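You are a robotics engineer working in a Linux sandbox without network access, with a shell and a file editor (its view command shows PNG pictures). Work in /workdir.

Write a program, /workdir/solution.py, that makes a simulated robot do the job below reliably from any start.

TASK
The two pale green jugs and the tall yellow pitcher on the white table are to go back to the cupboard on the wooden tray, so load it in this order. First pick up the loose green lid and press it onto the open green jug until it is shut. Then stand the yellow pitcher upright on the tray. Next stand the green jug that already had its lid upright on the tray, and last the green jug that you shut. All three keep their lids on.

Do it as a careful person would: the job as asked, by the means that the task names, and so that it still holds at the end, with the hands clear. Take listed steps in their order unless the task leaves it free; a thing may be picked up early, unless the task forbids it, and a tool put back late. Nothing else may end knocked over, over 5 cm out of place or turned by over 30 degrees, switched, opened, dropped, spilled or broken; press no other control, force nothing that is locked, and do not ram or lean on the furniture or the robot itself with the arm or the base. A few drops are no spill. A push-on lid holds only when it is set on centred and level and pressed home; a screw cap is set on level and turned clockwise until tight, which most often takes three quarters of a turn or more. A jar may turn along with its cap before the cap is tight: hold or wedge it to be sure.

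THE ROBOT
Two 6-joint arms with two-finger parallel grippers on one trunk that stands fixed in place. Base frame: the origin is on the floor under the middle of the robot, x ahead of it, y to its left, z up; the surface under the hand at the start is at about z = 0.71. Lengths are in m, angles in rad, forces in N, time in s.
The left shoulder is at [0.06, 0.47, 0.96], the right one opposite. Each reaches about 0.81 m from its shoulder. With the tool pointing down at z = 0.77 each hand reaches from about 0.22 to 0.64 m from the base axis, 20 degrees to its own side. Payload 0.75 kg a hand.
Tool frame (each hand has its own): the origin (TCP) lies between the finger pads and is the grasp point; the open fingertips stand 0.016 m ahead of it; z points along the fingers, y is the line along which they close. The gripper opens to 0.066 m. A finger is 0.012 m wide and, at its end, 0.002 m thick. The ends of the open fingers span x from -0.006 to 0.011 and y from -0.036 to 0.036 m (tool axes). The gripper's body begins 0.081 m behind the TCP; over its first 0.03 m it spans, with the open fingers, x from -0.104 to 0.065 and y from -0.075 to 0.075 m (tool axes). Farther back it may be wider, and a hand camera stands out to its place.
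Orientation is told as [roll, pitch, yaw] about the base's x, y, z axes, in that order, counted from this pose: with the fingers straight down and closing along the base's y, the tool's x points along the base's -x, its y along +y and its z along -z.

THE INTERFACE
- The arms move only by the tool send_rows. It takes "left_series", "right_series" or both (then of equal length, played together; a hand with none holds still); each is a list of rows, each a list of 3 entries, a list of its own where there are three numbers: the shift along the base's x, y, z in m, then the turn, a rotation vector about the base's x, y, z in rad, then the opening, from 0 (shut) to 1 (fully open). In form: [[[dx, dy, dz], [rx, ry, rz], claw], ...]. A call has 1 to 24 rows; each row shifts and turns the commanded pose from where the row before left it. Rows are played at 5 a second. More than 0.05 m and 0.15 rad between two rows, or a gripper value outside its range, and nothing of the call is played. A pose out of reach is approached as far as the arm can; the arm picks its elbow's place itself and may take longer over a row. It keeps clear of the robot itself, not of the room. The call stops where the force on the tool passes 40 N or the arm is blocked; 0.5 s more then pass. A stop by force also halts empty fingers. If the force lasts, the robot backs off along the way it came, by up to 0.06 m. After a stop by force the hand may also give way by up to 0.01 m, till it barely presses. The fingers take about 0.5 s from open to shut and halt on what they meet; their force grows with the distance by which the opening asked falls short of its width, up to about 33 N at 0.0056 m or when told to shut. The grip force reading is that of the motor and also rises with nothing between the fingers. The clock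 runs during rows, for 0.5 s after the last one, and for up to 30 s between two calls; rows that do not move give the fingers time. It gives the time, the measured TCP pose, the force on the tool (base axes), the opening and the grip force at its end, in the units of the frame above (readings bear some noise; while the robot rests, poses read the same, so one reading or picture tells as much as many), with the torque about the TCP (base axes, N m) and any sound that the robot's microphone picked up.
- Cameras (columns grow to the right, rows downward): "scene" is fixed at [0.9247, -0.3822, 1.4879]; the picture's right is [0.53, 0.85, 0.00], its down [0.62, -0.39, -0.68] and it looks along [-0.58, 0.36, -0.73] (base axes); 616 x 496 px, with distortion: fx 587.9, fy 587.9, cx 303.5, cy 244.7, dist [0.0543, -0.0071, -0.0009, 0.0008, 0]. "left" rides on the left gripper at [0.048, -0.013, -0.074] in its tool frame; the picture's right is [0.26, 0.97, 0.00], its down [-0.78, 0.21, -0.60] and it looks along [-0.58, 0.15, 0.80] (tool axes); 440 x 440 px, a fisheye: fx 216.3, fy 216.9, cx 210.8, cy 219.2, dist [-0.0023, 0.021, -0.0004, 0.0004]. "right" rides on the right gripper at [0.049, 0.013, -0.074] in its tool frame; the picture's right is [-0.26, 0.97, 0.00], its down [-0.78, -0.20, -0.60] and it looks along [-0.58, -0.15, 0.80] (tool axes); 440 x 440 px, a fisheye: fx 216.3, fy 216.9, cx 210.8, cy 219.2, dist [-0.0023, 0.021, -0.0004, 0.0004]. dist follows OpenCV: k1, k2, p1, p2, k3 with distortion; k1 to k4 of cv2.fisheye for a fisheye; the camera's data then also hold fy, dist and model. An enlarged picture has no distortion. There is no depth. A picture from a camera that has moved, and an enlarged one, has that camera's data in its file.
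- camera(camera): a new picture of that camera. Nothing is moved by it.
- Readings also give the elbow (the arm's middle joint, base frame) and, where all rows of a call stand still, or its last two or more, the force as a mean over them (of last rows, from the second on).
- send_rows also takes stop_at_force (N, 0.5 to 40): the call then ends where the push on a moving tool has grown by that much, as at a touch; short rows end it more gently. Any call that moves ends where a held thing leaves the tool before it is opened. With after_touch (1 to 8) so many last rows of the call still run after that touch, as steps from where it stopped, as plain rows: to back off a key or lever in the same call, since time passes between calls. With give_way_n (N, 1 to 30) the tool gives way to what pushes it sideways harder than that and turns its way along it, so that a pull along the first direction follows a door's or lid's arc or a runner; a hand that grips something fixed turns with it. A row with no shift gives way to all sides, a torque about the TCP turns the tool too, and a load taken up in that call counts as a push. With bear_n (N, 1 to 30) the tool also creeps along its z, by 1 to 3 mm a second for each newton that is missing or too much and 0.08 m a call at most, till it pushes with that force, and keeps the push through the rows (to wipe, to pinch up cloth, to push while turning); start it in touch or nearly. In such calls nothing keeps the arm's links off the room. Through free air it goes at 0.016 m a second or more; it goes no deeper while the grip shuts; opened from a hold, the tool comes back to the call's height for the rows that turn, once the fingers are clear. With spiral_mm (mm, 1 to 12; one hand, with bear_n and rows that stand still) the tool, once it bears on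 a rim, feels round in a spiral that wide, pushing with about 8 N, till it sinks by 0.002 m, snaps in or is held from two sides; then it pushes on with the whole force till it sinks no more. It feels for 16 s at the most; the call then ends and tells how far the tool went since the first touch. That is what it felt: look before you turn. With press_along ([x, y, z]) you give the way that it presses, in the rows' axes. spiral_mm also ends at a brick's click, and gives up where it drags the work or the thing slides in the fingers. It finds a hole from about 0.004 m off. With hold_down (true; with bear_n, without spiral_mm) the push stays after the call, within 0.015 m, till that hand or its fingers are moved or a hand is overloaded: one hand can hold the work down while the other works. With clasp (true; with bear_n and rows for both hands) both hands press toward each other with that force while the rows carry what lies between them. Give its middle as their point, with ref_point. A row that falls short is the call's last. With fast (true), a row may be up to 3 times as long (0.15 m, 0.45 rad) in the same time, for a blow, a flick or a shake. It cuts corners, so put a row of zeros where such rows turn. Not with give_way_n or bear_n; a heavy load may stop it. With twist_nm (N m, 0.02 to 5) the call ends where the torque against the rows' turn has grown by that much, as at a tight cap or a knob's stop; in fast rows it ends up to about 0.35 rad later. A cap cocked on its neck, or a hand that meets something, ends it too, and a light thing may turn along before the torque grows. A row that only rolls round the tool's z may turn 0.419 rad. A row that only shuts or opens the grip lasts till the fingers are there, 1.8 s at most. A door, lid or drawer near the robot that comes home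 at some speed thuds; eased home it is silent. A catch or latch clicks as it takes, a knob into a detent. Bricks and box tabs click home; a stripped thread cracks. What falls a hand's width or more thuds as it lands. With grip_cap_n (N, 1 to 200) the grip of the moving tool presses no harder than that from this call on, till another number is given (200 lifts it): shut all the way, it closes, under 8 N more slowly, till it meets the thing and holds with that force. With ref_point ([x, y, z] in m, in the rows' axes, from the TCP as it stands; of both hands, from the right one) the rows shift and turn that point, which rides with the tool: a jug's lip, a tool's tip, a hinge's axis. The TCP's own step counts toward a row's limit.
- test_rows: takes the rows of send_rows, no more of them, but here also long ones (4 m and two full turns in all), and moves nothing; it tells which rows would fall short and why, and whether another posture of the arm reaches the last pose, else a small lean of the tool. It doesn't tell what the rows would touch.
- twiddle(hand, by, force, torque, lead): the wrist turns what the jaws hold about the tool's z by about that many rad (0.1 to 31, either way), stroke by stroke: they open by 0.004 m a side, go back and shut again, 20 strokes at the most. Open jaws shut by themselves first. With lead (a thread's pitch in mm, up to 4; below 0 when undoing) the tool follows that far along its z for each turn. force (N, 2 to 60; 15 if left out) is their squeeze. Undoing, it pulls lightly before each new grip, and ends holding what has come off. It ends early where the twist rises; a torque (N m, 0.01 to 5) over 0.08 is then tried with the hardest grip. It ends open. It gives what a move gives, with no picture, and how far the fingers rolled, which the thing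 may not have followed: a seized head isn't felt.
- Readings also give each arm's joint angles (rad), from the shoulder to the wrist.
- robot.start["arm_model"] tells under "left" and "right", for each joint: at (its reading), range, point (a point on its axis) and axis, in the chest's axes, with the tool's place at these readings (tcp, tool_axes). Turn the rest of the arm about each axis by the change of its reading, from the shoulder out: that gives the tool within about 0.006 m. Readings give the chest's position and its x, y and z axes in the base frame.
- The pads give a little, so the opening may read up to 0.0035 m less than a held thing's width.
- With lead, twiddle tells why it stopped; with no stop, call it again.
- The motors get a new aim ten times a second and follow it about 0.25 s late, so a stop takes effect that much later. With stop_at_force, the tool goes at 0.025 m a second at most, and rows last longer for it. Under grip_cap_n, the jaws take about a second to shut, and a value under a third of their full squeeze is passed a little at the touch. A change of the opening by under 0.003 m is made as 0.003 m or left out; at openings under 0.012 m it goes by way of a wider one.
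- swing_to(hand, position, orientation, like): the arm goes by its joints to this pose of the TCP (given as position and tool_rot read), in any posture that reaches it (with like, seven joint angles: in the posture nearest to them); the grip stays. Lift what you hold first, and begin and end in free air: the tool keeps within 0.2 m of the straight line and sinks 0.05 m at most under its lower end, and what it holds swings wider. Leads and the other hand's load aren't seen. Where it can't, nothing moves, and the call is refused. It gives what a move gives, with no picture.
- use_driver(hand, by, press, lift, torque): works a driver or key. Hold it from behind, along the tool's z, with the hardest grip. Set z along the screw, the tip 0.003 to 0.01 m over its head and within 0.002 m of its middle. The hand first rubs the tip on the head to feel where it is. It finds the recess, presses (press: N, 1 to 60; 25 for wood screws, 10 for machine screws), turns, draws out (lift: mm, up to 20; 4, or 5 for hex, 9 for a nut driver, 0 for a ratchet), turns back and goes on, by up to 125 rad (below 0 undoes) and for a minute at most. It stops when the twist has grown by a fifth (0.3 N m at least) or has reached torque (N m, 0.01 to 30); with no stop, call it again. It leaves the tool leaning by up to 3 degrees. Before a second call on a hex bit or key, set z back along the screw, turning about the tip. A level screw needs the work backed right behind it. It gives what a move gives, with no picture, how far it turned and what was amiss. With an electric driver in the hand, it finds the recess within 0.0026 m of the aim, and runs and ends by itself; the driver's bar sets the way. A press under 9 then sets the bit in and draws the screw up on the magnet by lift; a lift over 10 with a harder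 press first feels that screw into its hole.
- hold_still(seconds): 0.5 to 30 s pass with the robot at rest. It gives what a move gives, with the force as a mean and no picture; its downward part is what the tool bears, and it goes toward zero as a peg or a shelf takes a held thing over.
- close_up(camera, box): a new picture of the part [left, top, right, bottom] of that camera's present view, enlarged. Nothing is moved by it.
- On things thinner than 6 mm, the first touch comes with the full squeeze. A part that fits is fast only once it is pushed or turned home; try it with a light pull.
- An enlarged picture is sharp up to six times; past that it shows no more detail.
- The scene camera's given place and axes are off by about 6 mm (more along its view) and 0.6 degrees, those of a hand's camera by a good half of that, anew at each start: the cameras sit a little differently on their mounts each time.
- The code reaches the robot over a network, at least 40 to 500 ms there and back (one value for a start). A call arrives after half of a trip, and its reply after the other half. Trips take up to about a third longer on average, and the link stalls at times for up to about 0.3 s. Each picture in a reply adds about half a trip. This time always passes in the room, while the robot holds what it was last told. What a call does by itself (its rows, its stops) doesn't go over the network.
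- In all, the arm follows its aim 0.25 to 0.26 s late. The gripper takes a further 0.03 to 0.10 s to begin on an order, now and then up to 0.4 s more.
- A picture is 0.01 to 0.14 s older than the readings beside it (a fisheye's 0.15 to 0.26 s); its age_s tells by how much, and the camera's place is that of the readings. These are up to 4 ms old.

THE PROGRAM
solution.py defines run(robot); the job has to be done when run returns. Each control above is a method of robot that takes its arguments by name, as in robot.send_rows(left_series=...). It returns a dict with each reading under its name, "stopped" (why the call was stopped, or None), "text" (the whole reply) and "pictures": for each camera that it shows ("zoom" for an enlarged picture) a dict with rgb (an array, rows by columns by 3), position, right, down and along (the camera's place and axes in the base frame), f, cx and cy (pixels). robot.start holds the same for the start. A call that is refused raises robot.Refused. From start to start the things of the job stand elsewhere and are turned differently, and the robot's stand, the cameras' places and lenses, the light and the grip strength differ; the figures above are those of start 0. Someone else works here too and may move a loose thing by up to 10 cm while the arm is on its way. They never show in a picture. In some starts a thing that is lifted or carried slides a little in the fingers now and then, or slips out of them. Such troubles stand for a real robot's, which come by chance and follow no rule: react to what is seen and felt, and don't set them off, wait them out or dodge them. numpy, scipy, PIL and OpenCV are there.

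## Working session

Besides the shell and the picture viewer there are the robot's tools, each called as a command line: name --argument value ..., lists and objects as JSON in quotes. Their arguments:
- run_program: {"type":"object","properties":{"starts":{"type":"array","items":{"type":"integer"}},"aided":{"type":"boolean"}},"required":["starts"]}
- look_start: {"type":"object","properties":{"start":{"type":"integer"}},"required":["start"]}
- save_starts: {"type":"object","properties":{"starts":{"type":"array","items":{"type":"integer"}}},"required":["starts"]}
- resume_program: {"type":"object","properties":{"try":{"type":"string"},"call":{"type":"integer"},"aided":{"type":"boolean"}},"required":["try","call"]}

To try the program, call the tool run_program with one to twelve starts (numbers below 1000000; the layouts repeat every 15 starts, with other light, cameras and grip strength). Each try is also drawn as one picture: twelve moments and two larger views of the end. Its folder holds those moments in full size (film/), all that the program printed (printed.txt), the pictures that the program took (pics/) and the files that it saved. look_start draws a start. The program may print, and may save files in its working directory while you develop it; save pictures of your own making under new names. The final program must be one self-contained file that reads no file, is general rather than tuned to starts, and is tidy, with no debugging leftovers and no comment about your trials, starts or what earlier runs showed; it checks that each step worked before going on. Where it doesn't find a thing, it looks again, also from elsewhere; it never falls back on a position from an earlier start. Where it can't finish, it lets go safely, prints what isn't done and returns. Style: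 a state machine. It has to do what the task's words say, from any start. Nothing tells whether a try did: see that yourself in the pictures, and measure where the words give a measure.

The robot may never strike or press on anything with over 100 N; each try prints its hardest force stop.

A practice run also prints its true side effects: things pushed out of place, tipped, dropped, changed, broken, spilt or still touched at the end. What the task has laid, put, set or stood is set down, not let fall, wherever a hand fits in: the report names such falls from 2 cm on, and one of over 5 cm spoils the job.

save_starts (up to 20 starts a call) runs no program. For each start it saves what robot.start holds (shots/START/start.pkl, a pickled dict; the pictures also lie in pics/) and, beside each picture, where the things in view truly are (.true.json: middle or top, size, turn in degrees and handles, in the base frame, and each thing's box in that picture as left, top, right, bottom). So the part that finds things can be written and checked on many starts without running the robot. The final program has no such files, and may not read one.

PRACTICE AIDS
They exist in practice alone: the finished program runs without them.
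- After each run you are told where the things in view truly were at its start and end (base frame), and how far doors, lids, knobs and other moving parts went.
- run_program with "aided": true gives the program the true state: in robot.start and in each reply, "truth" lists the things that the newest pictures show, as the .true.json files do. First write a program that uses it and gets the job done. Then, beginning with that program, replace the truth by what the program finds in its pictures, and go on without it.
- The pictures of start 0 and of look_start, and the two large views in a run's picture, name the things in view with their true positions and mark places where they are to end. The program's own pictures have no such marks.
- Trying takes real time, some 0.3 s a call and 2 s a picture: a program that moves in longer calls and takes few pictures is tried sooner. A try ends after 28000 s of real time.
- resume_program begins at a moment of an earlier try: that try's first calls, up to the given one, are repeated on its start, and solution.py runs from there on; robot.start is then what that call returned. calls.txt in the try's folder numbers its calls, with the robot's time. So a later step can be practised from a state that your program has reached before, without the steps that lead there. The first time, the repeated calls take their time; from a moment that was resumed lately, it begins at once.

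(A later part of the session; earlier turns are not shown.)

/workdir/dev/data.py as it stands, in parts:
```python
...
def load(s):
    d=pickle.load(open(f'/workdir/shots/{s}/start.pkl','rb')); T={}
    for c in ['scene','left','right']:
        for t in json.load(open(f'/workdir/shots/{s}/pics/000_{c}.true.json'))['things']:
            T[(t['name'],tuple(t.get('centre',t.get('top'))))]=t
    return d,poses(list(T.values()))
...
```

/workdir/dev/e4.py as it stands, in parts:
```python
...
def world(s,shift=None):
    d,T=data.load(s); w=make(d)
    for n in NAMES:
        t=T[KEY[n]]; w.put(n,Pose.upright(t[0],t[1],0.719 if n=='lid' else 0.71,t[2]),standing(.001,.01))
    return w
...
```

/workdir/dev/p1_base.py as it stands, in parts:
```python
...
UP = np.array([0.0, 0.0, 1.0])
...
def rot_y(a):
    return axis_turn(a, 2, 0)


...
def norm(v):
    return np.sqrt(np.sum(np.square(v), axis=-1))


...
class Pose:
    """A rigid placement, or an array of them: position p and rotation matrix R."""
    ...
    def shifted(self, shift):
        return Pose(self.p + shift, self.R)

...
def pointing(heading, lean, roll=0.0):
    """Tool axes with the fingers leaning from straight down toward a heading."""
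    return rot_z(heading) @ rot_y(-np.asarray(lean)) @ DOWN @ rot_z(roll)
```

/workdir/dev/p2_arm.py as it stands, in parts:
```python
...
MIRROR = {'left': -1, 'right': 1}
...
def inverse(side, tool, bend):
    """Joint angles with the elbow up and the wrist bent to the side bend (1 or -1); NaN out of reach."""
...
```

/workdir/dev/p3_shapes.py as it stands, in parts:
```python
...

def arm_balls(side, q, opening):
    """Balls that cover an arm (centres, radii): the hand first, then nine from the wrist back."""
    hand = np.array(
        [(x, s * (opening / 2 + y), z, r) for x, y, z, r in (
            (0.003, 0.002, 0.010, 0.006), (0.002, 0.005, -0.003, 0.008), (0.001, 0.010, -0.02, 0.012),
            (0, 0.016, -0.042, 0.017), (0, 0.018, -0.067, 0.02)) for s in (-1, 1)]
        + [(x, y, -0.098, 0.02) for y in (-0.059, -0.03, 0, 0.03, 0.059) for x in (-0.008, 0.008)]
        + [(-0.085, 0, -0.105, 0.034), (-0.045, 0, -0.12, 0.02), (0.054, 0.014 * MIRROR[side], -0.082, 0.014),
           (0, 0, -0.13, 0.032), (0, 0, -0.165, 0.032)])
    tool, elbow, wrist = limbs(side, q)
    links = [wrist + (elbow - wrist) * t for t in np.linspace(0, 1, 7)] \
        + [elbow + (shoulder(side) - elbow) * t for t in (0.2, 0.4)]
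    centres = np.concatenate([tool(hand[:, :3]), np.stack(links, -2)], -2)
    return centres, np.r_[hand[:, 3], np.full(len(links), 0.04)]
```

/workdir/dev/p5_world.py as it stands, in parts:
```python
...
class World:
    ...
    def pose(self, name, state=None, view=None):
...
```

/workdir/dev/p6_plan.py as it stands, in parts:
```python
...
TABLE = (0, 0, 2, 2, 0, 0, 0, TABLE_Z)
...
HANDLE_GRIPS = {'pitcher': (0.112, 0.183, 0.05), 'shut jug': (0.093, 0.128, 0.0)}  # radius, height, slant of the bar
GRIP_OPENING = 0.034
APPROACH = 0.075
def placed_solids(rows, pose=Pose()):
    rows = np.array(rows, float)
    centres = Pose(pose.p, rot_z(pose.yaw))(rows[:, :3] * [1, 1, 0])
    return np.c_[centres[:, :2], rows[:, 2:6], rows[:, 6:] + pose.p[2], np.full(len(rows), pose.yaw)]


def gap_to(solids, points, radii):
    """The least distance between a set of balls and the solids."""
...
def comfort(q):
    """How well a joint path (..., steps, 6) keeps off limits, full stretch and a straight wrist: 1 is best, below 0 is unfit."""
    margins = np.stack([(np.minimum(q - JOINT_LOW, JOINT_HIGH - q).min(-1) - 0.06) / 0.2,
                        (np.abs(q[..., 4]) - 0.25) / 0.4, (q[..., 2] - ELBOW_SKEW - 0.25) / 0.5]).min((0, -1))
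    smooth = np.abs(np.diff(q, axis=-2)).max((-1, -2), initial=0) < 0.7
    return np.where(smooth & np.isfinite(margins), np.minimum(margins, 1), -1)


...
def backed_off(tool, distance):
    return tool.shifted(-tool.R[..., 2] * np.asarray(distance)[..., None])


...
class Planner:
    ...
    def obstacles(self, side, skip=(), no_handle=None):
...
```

```bash
cd /workdir; cat dev/p6_plan.py; cat dev/e4.py dev/replay.py dev/lab.py dev/data.py dev/t_log.py dev/wd.py dev/mk.sh dev/mont.py
```

```text
# ---------------------------------------------------------------- planning
# Obstacles are upright solids: a rectangle rounded off by a radius that changes with height.
# Rows: x, y, half length, half width, radius below, radius above, bottom, top. A handle comes last.

JUG_SOLIDS = [(0, 0, 0, 0, 0.041, 0.054, 0, 0.184), (0, 0, 0, 0, 0.018, 0.018, 0.18, 0.2),
              (-0.05, 0, 0, 0, 0.002, 0.01, 0.15, 0.174), (0.074, 0, 0.024, 0.011, 0, 0, 0.057, 0.169)]
SOLIDS = {
    'tray': [(0, s * 0.132, 0.2, 0.008, 0, 0, 0, 0.045) for s in (-1, 1)]
    + [(s * 0.192, 0, 0.008, 0.14, 0, 0, 0, 0.062) for s in (-1, 1)],
    'lid': [(0, 0, 0, 0, 0.052, 0.052, 0, 0.038), (0, 0, 0, 0, 0.018, 0.018, 0, 0.052)],
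    'open jug': JUG_SOLIDS[:1] + JUG_SOLIDS[2:],
    'shut jug': JUG_SOLIDS,
    'pitcher': [(0, 0, 0, 0, 0.055, 0.069, 0, 0.242), (0, 0, 0, 0, 0.032, 0.032, 0.24, 0.256),
                (-0.065, 0, 0, 0, 0.002, 0.013, 0.19, 0.233), (0.09, 0, 0.029, 0.011, 0, 0, 0.05, 0.224)],
}
TABLE = (0, 0, 2, 2, 0, 0, 0, TABLE_Z)
BOARD = (-0.05, 0, 0.25, 0.62, 0, 0, 0, 0.845)
MAST = (-0.15, 0, 0, 0, 0.08, 0.08, 0, 2)
HANDLE_GRIPS = {'pitcher': (0.112, 0.183, 0.05), 'shut jug': (0.093, 0.128, 0.0)}  # radius, height, slant of the bar
GRIP_OPENING = 0.034
APPROACH = 0.075


def placed_solids(rows, pose=Pose()):
    rows = np.array(rows, float)
    centres = Pose(pose.p, rot_z(pose.yaw))(rows[:, :3] * [1, 1, 0])
    return np.c_[centres[:, :2], rows[:, 2:6], rows[:, 6:] + pose.p[2], np.full(len(rows), pose.yaw)]


def gap_to(solids, points, radii):
    """The least distance between a set of balls and the solids."""
    x, y, half_x, half_y, r_low, r_high, low, high, yaw = solids.T.astype(np.float32)
    px, py, pz = np.moveaxis(points.astype(np.float32), -1, 0)[..., None]
    u = np.abs((px - x) * np.cos(yaw) + (py - y) * np.sin(yaw)) - half_x
    v = np.abs((py - y) * np.cos(yaw) - (px - x) * np.sin(yaw)) - half_y
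    across = np.sqrt(np.maximum(u, 0) ** 2 + np.maximum(v, 0) ** 2) \
        - r_low - (r_high - r_low) * np.clip((pz - low) / (high - low), 0, 1)
    above = np.maximum(low - pz, pz - high)
    distance = np.where((across > 0) & (above > 0), np.sqrt(across ** 2 + above ** 2), np.maximum(across, above))
    return (distance.min(-1) - radii).min(-1)


def skin(shape):
    """Points on the surface of a thing, in its own frame."""
    points = []
    for x, _, half_x, half_y, r_low, r_high, low, high in SOLIDS[shape]:
        levels = np.linspace(0, 1, int((high - low) / 0.06) + 2)
        if half_x:
            points.append(slab(half_y, *((x + half_x, low + (high - low) * t) for t in levels)))
        else:
            rings = [(r_low + (r_high - r_low) * t, low + (high - low) * t) for t in levels]
            points.append(lathe(*rings, count=16 if r_high > 0.04 else 2) + [x, 0, 0])
    return np.vstack(points)


def comfort(q):
    """How well a joint path (..., steps, 6) keeps off limits, full stretch and a straight wrist: 1 is best, below 0 is unfit."""
    margins = np.stack([(np.minimum(q - JOINT_LOW, JOINT_HIGH - q).min(-1) - 0.06) / 0.2,
                        (np.abs(q[..., 4]) - 0.25) / 0.4, (q[..., 2] - ELBOW_SKEW - 0.25) / 0.5]).min((0, -1))
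    smooth = np.abs(np.diff(q, axis=-2)).max((-1, -2), initial=0) < 0.7
    return np.where(smooth & np.isfinite(margins), np.minimum(margins, 1), -1)


def roominess(gap):
    """The worth of a clearance; too little is unfit."""
    return np.where(gap > 0.005, -(np.maximum(0.03 - gap, 0) / 0.015) ** 2, -np.inf)


def best_of(hopes, loss):
    """The index and value of the best hope after its loss (0 or less), which is costly and so worked out lazily."""
    order = np.argsort(-hopes)
    best = None, -np.inf
    for first in range(0, min(len(order), 1600), 40):
        batch = order[first:first + 40]
        batch = batch[hopes[batch] > best[1] + 0.2]
        if not len(batch):
            break
        values = hopes[batch] + loss(batch)
        if values.max() > best[1]:
            best = batch[np.argmax(values)], values.max()
    return best


def backed_off(tool, distance):
    return tool.shifted(-tool.R[..., 2] * np.asarray(distance)[..., None])


class Grasp:
    """A way to take a thing: the arm, its wrist's bend, and the tool's pose in the thing's frame."""

    def __init__(self, side, bend, hold, value):
        self.side, self.bend, self.hold, self.value = side, bend, hold, value


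class Planner:
    def __init__(self, world):
        self.world = world
        self.random = np.random.default_rng(0)

    def obstacles(self, side, skip=(), no_handle=None):
        other = shoulder('left' if side == 'right' else 'right')
        solids = [placed_solids([BOARD, MAST, (*other[:2], 0, 0, 0.25, 0.25, 0.85, 1.4),
                                 (*shoulder(side)[:2], 0, 0, 0.08, 0.08, 0, 1.0)])]
        for name, thing in self.world.things.items():
            rows = SOLIDS[thing.shape]
            if not thing.turn_known and name != 'lid':
                reach = rows[-1][0] + rows[-1][2]
                rows = rows + [(0, 0, 0, 0, reach, reach, *rows[-1][6:])]
            if name not in skip and not thing.carrier:
                solids.append(placed_solids(rows[:-1] if name == no_handle else rows, self.world.pose(name)))
        return np.vstack(solids)

    @staticmethod
    def gap(side, q, solids, opening, load=None):
        """The arm's clearance at joint angles q, with a load given as points in the tool frame."""
        centres, radii = arm_balls(side, q, opening)
        gap = gap_to(np.vstack([solids, placed_solids([TABLE])]), centres, radii)
        own = norm(centres[..., 10:-11, None, :] - centres[..., None, -7:, :]) - radii[10:-11, None] - radii[-7:]
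        gap = np.minimum(gap, own.min((-1, -2)) + 0.02)
        return gap if load is None else np.minimum(gap, gap_to(solids, forward(side, q)(load), 0.001))

    def route(self, side, start, goal, opening, load=None):
        """Joint waypoints from start to goal that keep clear of everything."""
        solids = self.obstacles(side)
        ends = np.minimum(self.gap(side, np.array([start, goal]), solids, opening, load), 0.04) - 0.004
        flips = start[4] * goal[4] < 0
        for spread in (0, 0.15, 0.3, 0.3, 0.5, 0.5, 0.8, 0.8):
            count = 120 if spread else 1
            vias = start + (goal - start) * np.sort(self.random.random((count, 2, 1)), 1) \
                + spread * (self.random.normal(size=(count, 2, 6)) * [0.7, 0.7, 0.7, 1, 1, 0.5] - [0, 0.6, 0.3, 0, 0, 0])
            if flips:  # the wrist passes through straight while the other joints rest
                vias[:, 1] = vias[:, 0]
            vias[..., 4] = np.sign([start[4], goal[4]]) * (0.3 if flips else np.maximum(np.abs(vias[..., 4]), 0.3))
            vias = np.clip(vias, JOINT_LOW + [0.1, 0.1, 0.5, 0.1, 0.1, 0.1], JOINT_HIGH - 0.1)
            corners = np.concatenate([np.broadcast_to(start, (count, 1, 6)), vias, np.broadcast_to(goal, (count, 1, 6))], 1)
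            legs = np.diff(corners, axis=1)

            def blocked(batch):
                q = corners[batch, :3, None] + legs[batch, :, None] * np.linspace(0, 1, 16)[:, None]
                need = np.minimum(np.minimum(ends[0] + 0.06 * norm(q - start), ends[1] + 0.06 * norm(q - goal)), 0.035)
                return np.where((self.gap(side, q, solids, opening, load) > need).all((1, 2)), 0, -np.inf)

            index, _ = best_of(-norm(legs * [2, 2, 1.5, 1, 1, 0.5]).sum(1), blocked)
            if index is not None:
                return corners[index, 1:]
        raise Setback(f'no clear way for the {side} arm')

    def viewpoint(self, side, point, variety=0.0):
        """Joint angles from which the hand's camera looks down on a point, or None."""
        bearing = np.arctan2(*(point - shoulder(side))[1::-1])
        swing, lean, distance = (g.ravel() for g in np.meshgrid(np.linspace(-1.2, 1.2, 7), np.linspace(0, 0.9, 7), [0.14, 0.18, 0.24]))
        R = pointing(bearing + swing, lean)
        q = inverse(side, backed_off(Pose(point - 0.025 * R[..., 0], R), distance), 1)
        ease = comfort(q[:, None])
        hopes = ease - 1.5 * lean - 0.3 * np.abs(swing) - 10 * np.abs(distance - 0.18) + variety * self.random.normal(size=len(q))
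        solids = self.obstacles(side)
        index, _ = best_of(np.where(ease > 0, hopes, -np.inf),
                           lambda batch: roominess(self.gap(side, q[batch], solids, FULL_OPENING) - 0.025))
        return None if index is None else q[index]

    def grasps(self, name, holds):
        """The fit ones among the holds (pose, worth), for either arm and bend, best first."""
        found = []
        for side in MIRROR:
            solids = self.obstacles(side, skip=['lid'] if name == 'lid' else [], no_handle=name)
            for bend in (1, -1):
                for hold, worth in holds:
                    tool = self.world.pose(name) @ hold
                    q = np.vstack([inverse(side, backed_off(tool, np.linspace(APPROACH, 0, 6)), bend),
                                   inverse(side, tool.shifted(np.outer([0.035, 0.07], UP)), bend)])
                    if comfort(q) > 0:
                        value = worth + comfort(q) + roominess(self.gap(side, q[:6], solids, GRIP_OPENING).min())
                        found.append(Grasp(side, bend, hold, float(value) - 0.1 * (bend < 0)))
        return sorted((g for g in found if np.isfinite(g.value)), key=lambda g: -g.value)

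    @staticmethod
    def best_grasp(grasps, sequel):
        """The grasp that does best together with what has to follow it (whose worth is 1 at most)."""
        best = None, -np.inf
        for grasp in grasps:
            if grasp.value + 1 > best[1] + 0.2:
                value = grasp.value + sequel(grasp)
                best = (grasp, value) if value > best[1] else best
        if best[0] is None:
            raise Setback('no grasp is in reach')
        return best[0]

    def lid_grasp(self):
        """A pinch on the lid's rib with which the same arm can also press the lid onto the jug."""
        holds = []
        for end in (0, np.pi):
            for skew in (0, -0.25, 0.25, -0.5, 0.5):
                for lean in np.radians([5, 15, 25, 35, 45]):
                    R = pointing(end + skew, lean)
                    holds.append((Pose([0, 0, 0.0465] - R @ [0.003, 0, 0.010], R), -2 * abs(skew) - 1.5 * abs(lean - 0.25)))
        return self.best_grasp(self.grasps('lid', holds), lambda g: self.lid_turn(g.side, g.hold.inverse())[2])

    def lid_turn(self, side, grip):
        """The yaw of the lid on the jug that suits the arm best, the wrist's bend for it, and its worth."""
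        yaw, bend = (g.ravel() for g in np.meshgrid(np.radians(np.arange(-180, 180, 10)), [1, -1]))
        lids = Pose(self.world.pose('open jug').p + np.outer([LID_SEAT, 0.19, 0.22], UP), rot_z(yaw[:, None]))
        q = inverse(side, lids @ grip.inverse(), bend[:, None])
        solids = self.obstacles(side, skip=['open jug', 'lid'])
        ease = comfort(q)
        hopes = np.where(ease > 0, ease - 0.5 * np.abs(q[:, 0, 3]) - 0.1 * np.abs(q[:, 0, 5]) - 0.3 * (bend < 0), -np.inf)
        index, value = best_of(hopes, lambda batch: roominess(self.gap(side, q[batch], solids, 0.02).min(1)))
        return (0, 1, value) if index is None else (yaw[index], bend[index], value)

    def handle_grasp(self, name, slots):
        """A grip on the handle's upright bar, one finger through the loop, with which the vessel can reach the tray."""
        radius, height, slant = HANDLE_GRIPS[self.world.things[name].shape]
        holds = [(Pose((radius, 0, height), rot_y(slant) @ pointing(way * np.pi / 2, lean)), -1.2 * abs(lean - 1.4))
                 for way in (-1, 1) for lean in np.radians([35, 50, 60, 70, 80, 90])]
        return self.best_grasp(self.grasps(name, holds), lambda g: self.carriage(
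            name, g.side, g.bend, g.hold.inverse(), self.world.pose(name), slots)[1])

    def carriage(self, name, side, bend, grip, start, slots):
        """The vessel's poses from start to a place on the tray near its slot, and their worth.

        slots holds the slot of this vessel and of those still to come."""
        tray, shape = self.world.pose('tray'), self.world.things[name].shape
        x, y, spin, height = (g.ravel() for g in np.meshgrid(
            np.linspace(-0.12, 0.12, 13), np.linspace(-0.06, 0.06, 7), np.radians(np.arange(-195, 196, 15)), [0.068, 0.088]))
        goal = tray(np.c_[x, y, np.full(len(x), TRAY_FLOOR)])
        hopes = -15 * norm((goal - slots[name])[:, :2]) - 0.25 * np.abs(spin) - 15 * (height - 0.068)
        share = np.r_[0, np.linspace(0, 1, 10), 1, 1]
        points = start.p + (goal - start.p)[:, None] * share[:, None]
        points[:, 1:-2, 2] = TABLE_Z + height[:, None]
        points[:, -2, 2] += 0.025
        poses = Pose(points, rot_z(start.yaw + spin[:, None] * share))
        tools = poses @ grip.inverse()
        q = np.concatenate([inverse(side, tools, bend),
                            inverse(side, backed_off(tools[:, -1:], np.array([0.5, 1]) * APPROACH), bend)], 1)
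        ease = comfort(q)
        solids, load = self.obstacles(side, skip=[name]), grip(skin(shape))
        later = [placed_solids(JUG_SOLIDS[:1], Pose(slot)) for other, slot in slots.items() if other != name]

        def loss(batch):
            carried = self.gap(side, q[batch, 1:-2], solids, GRIP_OPENING, load).min(1)
            value = roominess(np.minimum(carried, self.gap(side, q[batch, -2:], solids, GRIP_OPENING).min(1)))
            if later:
                value += np.maximum(roominess(gap_to(np.vstack(later), poses[batch, -1](skin(shape)), 0.01)), -5)
            return value

        index, value = best_of(np.where(ease > 0, hopes + ease, -np.inf), loss)
        return (None if index is None else poses[index]), value

    def slots(self):
        """A zigzag of three places on the tray, each on the side from which its vessel comes."""
        tray = self.world.pose('tray')
        names = ['pitcher', 'lidded jug', 'open jug']
        now = np.array([self.world.pose(name).p for name in names])
        zigzag = np.array([(0.1, -0.04, TRAY_FLOOR), (-0.01, 0.06, TRAY_FLOOR), (-0.12, -0.06, TRAY_FLOOR)])
        options = [tray(zigzag * [sx, sy, 1]) for sx in (1, -1) for sy in (1, -1)]
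        return dict(zip(names, min(options, key=lambda places: np.sum((places - now) ** 2))))
from replay import *
import replay
replay_g=replay.__dict__; exec(compile(open('dev/p6_plan.py').read(),'p6','exec'),replay_g); from replay import *
def world(s,shift=None):
    d,T=data.load(s); w=make(d)
    for n in NAMES:
        t=T[KEY[n]]; w.put(n,Pose.upright(t[0],t[1],0.719 if n=='lid' else 0.71,t[2]),standing(.001,.01))
    return w
def lean(g): return np.degrees(np.arccos(-g.hold.R[2,2]))
def full(w,verbose=True):
    P=Planner(w); out=[]; t=time.time(); ok=True
    try:
        g=P.lid_grasp(); y,b,v=P.lid_turn(g.side,g.hold.inverse())
        out.append('lid %s%+d lean%.0f skew%.0f v%.1f/%.1f'%(g.side[0],g.bend,lean(g),np.degrees(wrap(Pose(R=g.hold.R@DOWN).yaw,np.pi)),g.value,v))
    except Setback as e: out.append('lid FAIL'); ok=False
    w.things.pop('lid'); w.things['open jug'].shape='shut jug'; slots=P.slots()
    for n in list(slots):
        try:
            g=P.handle_grasp(n,slots); poses,v=P.carriage(n,g.side,g.bend,g.hold.inverse(),w.pose(n),slots)
            q=inverse(g.side,backed_off(w.pose(n)@g.hold,APPROACH),g.bend); vp=P.viewpoint(g.side,w.pose(n).p+[0,0,.17]); r=P.route(g.side,PARKED if vp is None else vp,q,GRIP_OPENING)
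            e=w.pose('tray').inverse()(poses.p[-1])
            out.append('%s %s%+d l%.0f v%.1f/%.1f (%.2f %.2f %.0f)%s'%(n[0],g.side[0],g.bend,lean(g),g.value,v,e[0],e[1],np.degrees(wrap(poses.yaw[-1]-poses.yaw[0])),'' if vp is not None else ' NOVIEW'))
            w.put(n,poses[-1],standing(.001,.01))
        except Setback as e: out.append(n[0]+' FAIL '+str(e)[:12]); w.things.pop(n); ok=False
        slots.pop(n)
    return ok,' | '.join(out)+' %.0fs'%(time.time()-t)
if __name__=='__main__':
    for s in range(15): print(s,full(world(s))[1])
from lab import *
use('p1_base.py','p2_arm.py','p3_shapes.py','p4_see.py','p5_world.py')
KEY={'tray':'tray','pitcher':'pitcher','lid':'lid','lidded jug':'shut','open jug':'open'}
class FakeRobot:
    def __init__(s,start): s.start=start
def make(start):
    link=Link(FakeRobot(start)); arms={s:Arm(link,s) for s in MIRROR}; return World(link,arms)
def errs(w,T):
    o=[]
    for n in NAMES:
        if n not in w.things: o.append('%-16s'%'   --'); continue
        if KEY[n] not in T: o.append('%-16s'%'   ??'); continue
        p=w.pose(n); t=T[KEY[n]]; d=(p.p[:2]-t[:2])*1000; a=np.degrees(wrap(p.yaw-t[2],np.pi if n in('lid','tray') else 2*np.pi))
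        o.append('%5.1f%6.1f%5s'%(d[0],d[1],'%.0f'%a if w.things[n].turn_known else '?'))
    return ' |'.join(o)
def show(w,v,gain=1.6,scale=1):
    sc=w.stage(v,w.state); im=cv2.resize(np.clip(v.rgb*gain,0,255).astype(np.uint8),None,fx=scale,fy=scale,interpolation=cv2.INTER_CUBIC)
    for o in outlines(v,sc,list(sc)):
        for p in v.project(sc[o.name][1](o.points)):
            cv2.circle(im,tuple(np.round(((p+.5)*scale-.5)*16).astype(int)),12,(255,0,0) if o.part.cue!='tint' else (0,0,255),-1,cv2.LINE_AA,4)
    return im
def DEBUG(*a): pass
def DEBUG2(*a): pass
import sys,pickle,glob,time
sys.path.insert(0,'/workdir/dev')
import data
from mont import mont
def use(*files):
    g=sys._getframe(1).f_globals
    for f in files: exec(compile(open('/workdir/dev/'+f).read(),f,'exec'),g)
    for k,v in g.items(): globals().setdefault(k,v)
    np.set_printoptions(suppress=True,linewidth=200,precision=4)
def truth_poses(things):
    return {k:Pose.upright(v[0],v[1],0.719 if k=='lid' else 0.71,v[2]) for k,v in data.poses(things).items()}
def read_pose(o,h): return Pose(o[h+'_position'],Rotation.from_euler('xyz',o[h+'_tool_rot']).as_matrix()@DOWN)
def draw(view,shapes,poses,scale=1,gain=1.5,match=False):
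    im=cv2.resize(np.clip(view.rgb*gain,0,255).astype(np.uint8),None,fx=scale,fy=scale,interpolation=cv2.INTER_CUBIC)
    for o in outlines(view,shapes,poses):
        for p in view.project(poses[o.name](o.points)):
            cv2.circle(im,tuple(np.round(((p+.5)*scale-.5)*16).astype(int)),12,(255,0,0) if o.cue!='tint' else (0,0,255),-1,cv2.LINE_AA,4)
    return im
import pickle,json,numpy as np
def load(s):
    d=pickle.load(open(f'/workdir/shots/{s}/start.pkl','rb')); T={}
    for c in ['scene','left','right']:
        for t in json.load(open(f'/workdir/shots/{s}/pics/000_{c}.true.json'))['things']:
            T[(t['name'],tuple(t.get('centre',t.get('top'))))]=t
    return d,poses(list(T.values()))
def poses(things):
    o={}; lids=[t for t in things if t['name']=='jug lid']
    for t in things:
        n=t['name']
        if n=='tray': continue
        y=np.radians(t['yaw']-90); h=np.array([np.cos(y),np.sin(y)]); c=np.array(t['centre'][:2])
        if n=='pitcher': o['pitcher']=np.r_[c-0.021*h,y]
        if n=='wooden tray': o['tray']=np.r_[c,np.radians(t['yaw'])]
        if n=='jug lid' and t['centre'][2]<0.8: o['lid']=np.r_[c,y]
        if n=='jug':
            c=c-0.0195*h
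            shut=[l for l in lids if l['centre'][2]>0.85 and np.linalg.norm(l['centre'][:2]-c)<0.02]
            o['shut' if shut else 'open']=np.r_[c,y]
    return o

import pickle
LOG=[]
_call=Link.call
def _logged(self,control,**a):
    o=_call(self,control,**a); LOG.append((control,a,o)); return o
Link.call=_logged
def dump(): pickle.dump(LOG,open('log.pkl','wb'))
np.set_printoptions(suppress=True,linewidth=200,precision=4)
import signal as _sig, threading as _thr, os as _os
def _late(*a): raise TimeoutError('practice watchdog')
_sig.signal(_sig.SIGALRM,_late); _sig.alarm(WATCH)
_t=_thr.Timer(WATCH+40,lambda:_os._exit(3)); _t.daemon=True; _t.start()
#!/bin/bash
# usage: mk.sh seconds files...
cd /workdir; w=$1; shift
( echo "WATCH=$w"; cat dev/wd.py; for f in "$@"; do cat dev/$f; echo; done ) > solution.py
python3 -m py_compile solution.py && echo built
import sys, glob
from PIL import Image, ImageDraw
def mont(files,out,cols=3,size=None,labels=None):
    ims=[Image.open(f).convert('RGB') if isinstance(f,str) else Image.fromarray(f) for f in files]
    if size: ims=[i.resize((size,int(i.height*size/i.width)),Image.LANCZOS) for i in ims]
    w=max(i.width for i in ims); h=max(i.height for i in ims)
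    W=Image.new('RGB',(w*min(cols,len(ims)),h*((len(ims)+cols-1)//cols)))
    for k,i in enumerate(ims):
        lab=labels[k] if labels else (files[k].split('/')[-1] if isinstance(files[k],str) else str(k))
        ImageDraw.Draw(i).text((4,4),lab,fill=(255,60,60))
        W.paste(i,(w*(k%cols),h*(k//cols)))
    W.save(out)
if __name__=='__main__':
    mont(sys.argv[4:],sys.argv[1],int(sys.argv[2]),int(sys.argv[3]) or None)
```

View /workdir/start0/pics/000_scene.png

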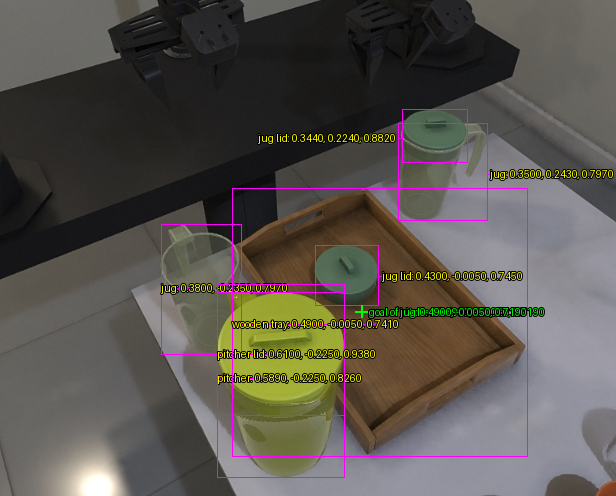

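```bash
cd /workdir; export OMP_NUM_THREADS=1; cat > dev/e5.py <<'EOF'
from e4 import *
def why(w,name):
    P=Planner(w)
    radius,height,slant=HANDLE_GRIPS[w.things[name].shape]
    for side in MIRROR:
        solids=P.obstacles(side,no_handle=name)
        for way in (-1,1):
          for lean_ in (35,50,60,70,80,90):
            hold=Pose((radius,0,height),rot_y(slant)@pointing(way*np.pi/2,np.radians(lean_)))
            tool=w.pose(name)@hold
            for bend in (1,-1):
                q=np.vstack([inverse(side,backed_off(tool,np.linspace(APPROACH,0,6)),bend),inverse(side,tool.shifted(np.outer([0.035,0.07],UP)),bend)])
                c=comfort(q)
                if c>0:
                    C,r=arm_balls(side,q[:6],GRIP_OPENING)
                    S=np.vstack([solids,placed_solids([TABLE])])
                    G=np.array([[gap_to(S[j:j+1],C[:,i:i+1],r[i:i+1]).min() for j in range(len(S))] for i in range(len(r))])
                    i,j=np.unravel_index(G.argmin(),G.shape); G2=G[10:]; i2,j2=np.unravel_index(G2.argmin(),G2.shape)
                    print(side[0],way,lean_,bend,'c%.2f'%c,'gap %.1f ball %d solid %d'%(G.min()*1e3,i,j),'| nofinger %.1f ball %d solid %d'%(G2.min()*1e3,i2+10,j2),np.round(q[5],2))
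if __name__=='__main__':
    for s in (0,2):
        w=world(s); w.things.pop('lid'); w.things['open jug'].shape='shut jug'
        print(s,[(n,np.round(w.pose(n).p[:2],2),round(np.degrees(w.pose(n).yaw))) for n in w.things]); why(w,'pitcher')
EOF
python3 dev/e5.py
```

```text
0 [('pitcher', array([ 0.61, -0.22]), -180), ('tray', array([ 0.49, -0.  ]), 0), ('lidded jug', array([0.34, 0.22]), 74), ('open jug', array([ 0.4 , -0.24]), -180)]
r -1 35 1 c1.00 gap -0.4 ball 6 solid 4 | nofinger 5.1 ball 11 solid 4 [ 0.29  0.46  1.62  0.72  0.96 -1.69]
r -1 35 -1 c1.00 gap -0.4 ball 6 solid 4 | nofinger 5.1 ball 11 solid 4 [ 0.29  0.46  1.62 -2.42 -0.96  1.46]
r -1 50 1 c1.00 gap 2.3 ball 6 solid 4 | nofinger 4.6 ball 10 solid 4 [ 0.21  0.5   1.69  1.06  1.02 -2.01]
r -1 50 -1 c1.00 gap 2.3 ball 6 solid 4 | nofinger 4.6 ball 10 solid 4 [ 0.21  0.5   1.69 -2.08 -1.02  1.13]
r -1 60 1 c1.00 gap 4.1 ball 6 solid 4 | nofinger 9.3 ball 10 solid 4 [ 0.16  0.55  1.71  1.25  1.11 -2.19]
r -1 60 -1 c1.00 gap 4.1 ball 6 solid 4 | nofinger 9.3 ball 10 solid 4 [ 0.16  0.55  1.71 -1.89 -1.11  0.95]
r -1 70 1 c1.00 gap 3.8 ball 7 solid 15 | nofinger 16.9 ball 10 solid 4 [ 0.13  0.62  1.72  1.41  1.23 -2.34]
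r -1 70 -1 c1.00 gap 3.8 ball 7 solid 15 | nofinger 16.9 ball 10 solid 4 [ 0.13  0.62  1.72 -1.73 -1.23  0.8 ]
r -1 80 1 c1.00 gap 1.9 ball 7 solid 15 | nofinger 22.3 ball 10 solid 4 [ 0.11  0.7   1.71  1.54  1.36 -2.45]
r -1 80 -1 c1.00 gap 1.9 ball 7 solid 15 | nofinger 22.3 ball 10 solid 4 [ 0.11  0.7   1.71 -1.6  -1.36  0.69]
r -1 90 1 c1.00 gap 2.1 ball 7 solid 15 | nofinger 22.5 ball 18 solid 15 [ 0.1   0.79  1.69  1.65  1.51 -2.53]
r -1 90 -1 c0.80 gap 2.1 ball 7 solid 15 | nofinger 22.5 ball 18 solid 15 [ 0.1   0.79  1.69 -1.49 -1.51  0.61]
2 [('pitcher', array([ 0.51, -0.3 ]), 135), ('tray', array([ 0.58, -0.06]), -45), ('lidded jug', array([0.67, 0.26]), -124), ('open jug', array([ 0.35, -0.15]), 135)]
r -1 35 1 c0.08 gap -0.4 ball 6 solid 4 | nofinger 5.1 ball 11 solid 4 [ 0.56  0.14  2.12  0.31  0.28 -0.51]
r -1 35 -1 c0.08 gap -0.4 ball 6 solid 4 | nofinger 5.1 ball 11 solid 4 [ 0.56  0.14  2.12 -2.83 -0.28  2.63]
r -1 60 1 c0.09 gap 4.1 ball 6 solid 4 | nofinger 9.3 ball 10 solid 4 [ 0.51  0.18  2.38  2.68  0.5  -2.91]
r -1 60 -1 c0.09 gap 4.1 ball 6 solid 4 | nofinger 9.3 ball 10 solid 4 [ 0.51  0.18  2.38 -0.46 -0.5   0.23]
r -1 70 -1 c0.77 gap 4.1 ball 7 solid 15 | nofinger 16.9 ball 10 solid 4 [ 0.48  0.27  2.44 -0.37 -0.81  0.11]
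r -1 80 -1 c1.00 gap 2.2 ball 7 solid 15 | nofinger 22.3 ball 10 solid 4 [ 0.47  0.39  2.46 -0.34 -1.12  0.05]
r -1 90 -1 c0.79 gap 2.4 ball 7 solid 15 | nofinger 18.9 ball 25 solid 0 [ 0.46  0.53  2.44 -0.33 -1.41  0.  ]
```

```bash
cd /workdir; export OMP_NUM_THREADS=1; cat > /tmp/l.py <<'EOF'
import sys; sys.path.insert(0,'dev')
import data,numpy as np
for s in range(15):
    d,T=data.load(s)
    print(s,' | '.join('%s %.2f %.2f %4.0f'%(k,*T[k][:2],(np.degrees(T[k][2])+180)%360-180) for k in ('tray','lid','open','pitcher','shut')))
EOF
python3 /tmp/l.py; ls runs | tail -30
```

```text
0 tray 0.49 -0.01    0 | lid 0.43 -0.01 -180 | open 0.40 -0.23 -180 | pitcher 0.61 -0.23 -180 | shut 0.34 0.22   74
1 tray 0.54 -0.14    0 | lid 0.48 -0.14 -180 | open 0.45 -0.37 -180 | pitcher 0.66 -0.36 -180 | shut 0.39 0.10   56
2 tray 0.58 -0.06  -45 | lid 0.54 -0.01  135 | open 0.35 -0.15  135 | pitcher 0.51 -0.30  135 | shut 0.67 0.26 -124
3 tray 0.54 -0.04    0 | lid 0.48 -0.04 -180 | open 0.45 -0.27 -180 | pitcher 0.66 -0.26 -180 | shut 0.41 0.21  165
4 tray 0.54 -0.10    0 | lid 0.48 -0.10 -180 | open 0.45 -0.33 -180 | pitcher 0.66 -0.32 -180 | shut 0.42 0.24 -157
5 tray 0.54 -0.16    0 | lid 0.48 -0.16 -180 | open 0.45 -0.39 -180 | pitcher 0.66 -0.38 -180 | shut 0.41 0.13   53
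6 tray 0.49 -0.01    0 | lid 0.43 -0.01 -180 | open 0.40 -0.24 -180 | pitcher 0.61 -0.23 -180 | shut 0.30 0.26   24
7 tray 0.54 -0.01  -45 | lid 0.50 0.03  135 | open 0.32 -0.11  135 | pitcher 0.47 -0.25  135 | shut 0.60 0.32   39
8 tray 0.54 -0.10    0 | lid 0.48 -0.10 -180 | open 0.45 -0.33 -180 | pitcher 0.66 -0.32 -180 | shut 0.37 0.22   69
9 tray 0.54 -0.16    0 | lid 0.48 -0.16 -180 | open 0.45 -0.39 -180 | pitcher 0.66 -0.38 -180 | shut 0.41 0.12  138
10 tray 0.54 -0.07    0 | lid 0.48 -0.07 -180 | open 0.45 -0.30 -180 | pitcher 0.66 -0.29 -180 | shut 0.40 0.24 -136
11 tray 0.54 -0.02  -45 | lid 0.49 0.03  135 | open 0.31 -0.11  135 | pitcher 0.46 -0.26  135 | shut 0.67 0.33   21
12 tray 0.54 -0.10    0 | lid 0.48 -0.10 -180 | open 0.45 -0.33 -180 | pitcher 0.66 -0.32 -180 | shut 0.41 0.18  -82
13 tray 0.54 -0.07    0 | lid 0.48 -0.07 -180 | open 0.45 -0.30 -180 | pitcher 0.66 -0.29 -180 | shut 0.41 0.22  143
14 tray 0.49 -0.03    0 | lid 0.43 -0.03 -180 | open 0.40 -0.26 -180 | pitcher 0.61 -0.25 -180 | shut 0.35 0.25  -44
002_start11
002_start12
002_start2
003_start12
003_start2
004_start0
005_start0
006_start0
007_start0
007_start17
007_start19
008_start0
008_start17
008_start19
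009_start0
009_start14
009_start6
010_start16
010_start20
010_start22
010_start24
010_start26
010_start27
010_start28
010_start32
011_start13
011_start5
012_start5
```

```bash
cd /workdir; export OMP_NUM_THREADS=1; python3 - <<'EOF'
import re
p='dev/p3_shapes.py'; s=open(p).read()
old=s[s.index("def arm_balls"):s.index("        + [(x, y, -0.098")]
new='''def arm_balls(side, q, opening):
    """Balls that cover an arm (centres, radii): sixteen for the fingers, the rest of the hand, nine from the wrist back."""
    hand = np.array(
        [(x, s * (opening / 2 + y), z, r) for x, y, z, r in (
            (0.003, 0.001, 0.012, 0.005), (0.002, 0.004, -0.003, 0.007), (-0.006, 0.010, -0.02, 0.008),
            (0.008, 0.010, -0.02, 0.008), (-0.011, 0.016, -0.04, 0.011), (0.01, 0.016, -0.04, 0.011),
            (-0.006, 0.02, -0.062, 0.016), (0.006, 0.02, -0.062, 0.016)) for s in (-1, 1)]
'''
s=s.replace(old,new); open(p,'w').write(s)
p='dev/p6_plan.py'; s=open(p).read()
s=s.replace('''        centres, radii = arm_balls(side, q, opening)
        gap = gap_to(np.vstack([solids, placed_solids([TABLE])]), centres, radii)
        own = norm(centres[..., 10:-11, None, :] - centres[..., None, -7:, :]) - radii[10:-11, None] - radii[-7:]
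''','''        centres, radii = arm_balls(side, q, opening)
        radii[:16] -= 0.007  # the fingers are seen from close by and need less room
        gap = gap_to(np.vstack([solids, placed_solids([TABLE])]), centres, radii)
        own = norm(centres[..., 16:-11, None, :] - centres[..., None, -7:, :]) - radii[16:-11, None] - radii[-7:]
''')
open(p,'w').write(s)
EOF
python3 dev/e4.py
```

```text
0 lid r+1 lean15 skew0 v0.9/1.0 | p r+1 l70 v-0.3/-0.2 (0.10 -0.04 15) | l l+1 l50 v-2.9/-0.4 (-0.02 0.06 0) | o r-1 l90 v-0.0/-0.6 (-0.12 -0.06 15) 5s
1 lid r+1 lean15 skew0 v1.0/1.0 | p r+1 l70 v-0.4/-0.3 (0.10 -0.04 15) | l l-1 l70 v-0.6/0.4 (-0.02 0.06 30) | o r-1 l80 v-0.2/0.3 (-0.12 -0.06 0) 4s
2 lid l+1 lean45 skew29 v-1.2/0.6 | p r-1 l80 v-0.2/-0.1 (0.10 -0.04 30) | l l-1 l80 v-0.0/-0.1 (-0.02 0.06 0) | o l+1 l70 v-1.1/-0.3 (-0.12 -0.06 0) 3s
3 lid r+1 lean15 skew0 v0.8/1.0 | p r+1 l70 v-0.3/-0.2 (0.10 -0.04 15) | l l-1 l80 v-0.0/0.5 (-0.02 0.06 0) | o r-1 l80 v-0.0/0.3 (-0.12 -0.06 0) 5s
4 lid r+1 lean15 skew0 v1.0/1.0 | p r+1 l70 v-0.4/-0.3 (0.10 -0.04 15) | l l-1 l70 v-0.6/0.4 (-0.02 0.06 -15) | o r-1 l80 v-0.0/0.3 (-0.12 -0.06 0) 5s
5 lid r+1 lean15 skew0 v1.0/1.0 | p r+1 l70 v-0.3/-0.2 (0.10 -0.04 15) | l l-1 l80 v-0.0/0.3 (-0.02 0.06 15) | o r-1 l80 v-0.3/0.2 (-0.12 -0.06 0) 4s
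6 lid r+1 lean15 skew0 v0.9/1.0 | p r+1 l70 v-0.3/-0.2 (0.10 -0.04 15) | l l-1 l80 v-0.0/0.5 (-0.02 0.06 0) | o r-1 l90 v-0.0/-0.6 (-0.12 -0.06 15) 5s
7 lid l+1 lean25 skew0 v0.7/0.5 | p r-1 l80 v-0.4/-0.0 (0.10 -0.04 30) | l l+1 l80 v0.1/0.4 (-0.02 0.06 0) | o l+1 l80 v-0.3/0.3 (-0.12 -0.06 0) 2s
8 lid r+1 lean15 skew0 v1.0/1.0 | p r+1 l70 v-0.4/-0.3 (0.10 -0.04 15) | l l-1 l60 v-1.6/0.1 (-0.02 0.06 15) | o r-1 l80 v-0.0/0.3 (-0.12 -0.06 0) 4s
9 lid r+1 lean15 skew0 v1.0/1.0 | p r+1 l70 v-0.4/-0.3 (0.10 -0.04 15) | l l+1 l80 v0.1/0.0 (-0.02 0.06 45) | o r-1 l80 v-0.4/0.2 (-0.12 -0.06 0) 5s
10 lid r+1 lean15 skew0 v1.0/1.0 | p r+1 l70 v-0.3/-0.2 (0.10 -0.04 15) | l l-1 l60 v-1.7/-0.2 (-0.02 0.06 -60) | o r-1 l80 v-0.0/0.3 (-0.12 -0.06 0) 6s
11 lid l+1 lean25 skew0 v0.7/0.4 | p r-1 l80 v-0.4/-0.0 (0.10 -0.04 30) | l FAIL no grasp is  | o l+1 l80 v-0.3/0.2 (-0.12 -0.06 0) 2s
12 lid r+1 lean15 skew0 v1.0/1.0 | p r+1 l70 v-0.4/-0.3 (0.10 -0.04 15) | l l-1 l70 v-0.6/-0.3 (-0.02 0.06 -105) | o r-1 l80 v-0.0/0.3 (-0.12 -0.06 0) 5s
13 lid r+1 lean15 skew0 v1.0/1.0 | p r+1 l70 v-0.4/-0.3 (0.10 -0.04 15) | l l+1 l80 v0.1/0.4 (-0.02 0.06 30) | o r-1 l80 v-0.0/0.3 (-0.12 -0.06 0) 5s
14 lid r+1 lean15 skew0 v1.0/1.0 | p r+1 l70 v-0.4/-0.2 (0.10 -0.04 30) | l l+1 l70 v-0.7/0.3 (-0.02 0.06 60) | o r-1 l90 v-0.0/-0.6 (-0.12 -0.06 15) 6s
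```

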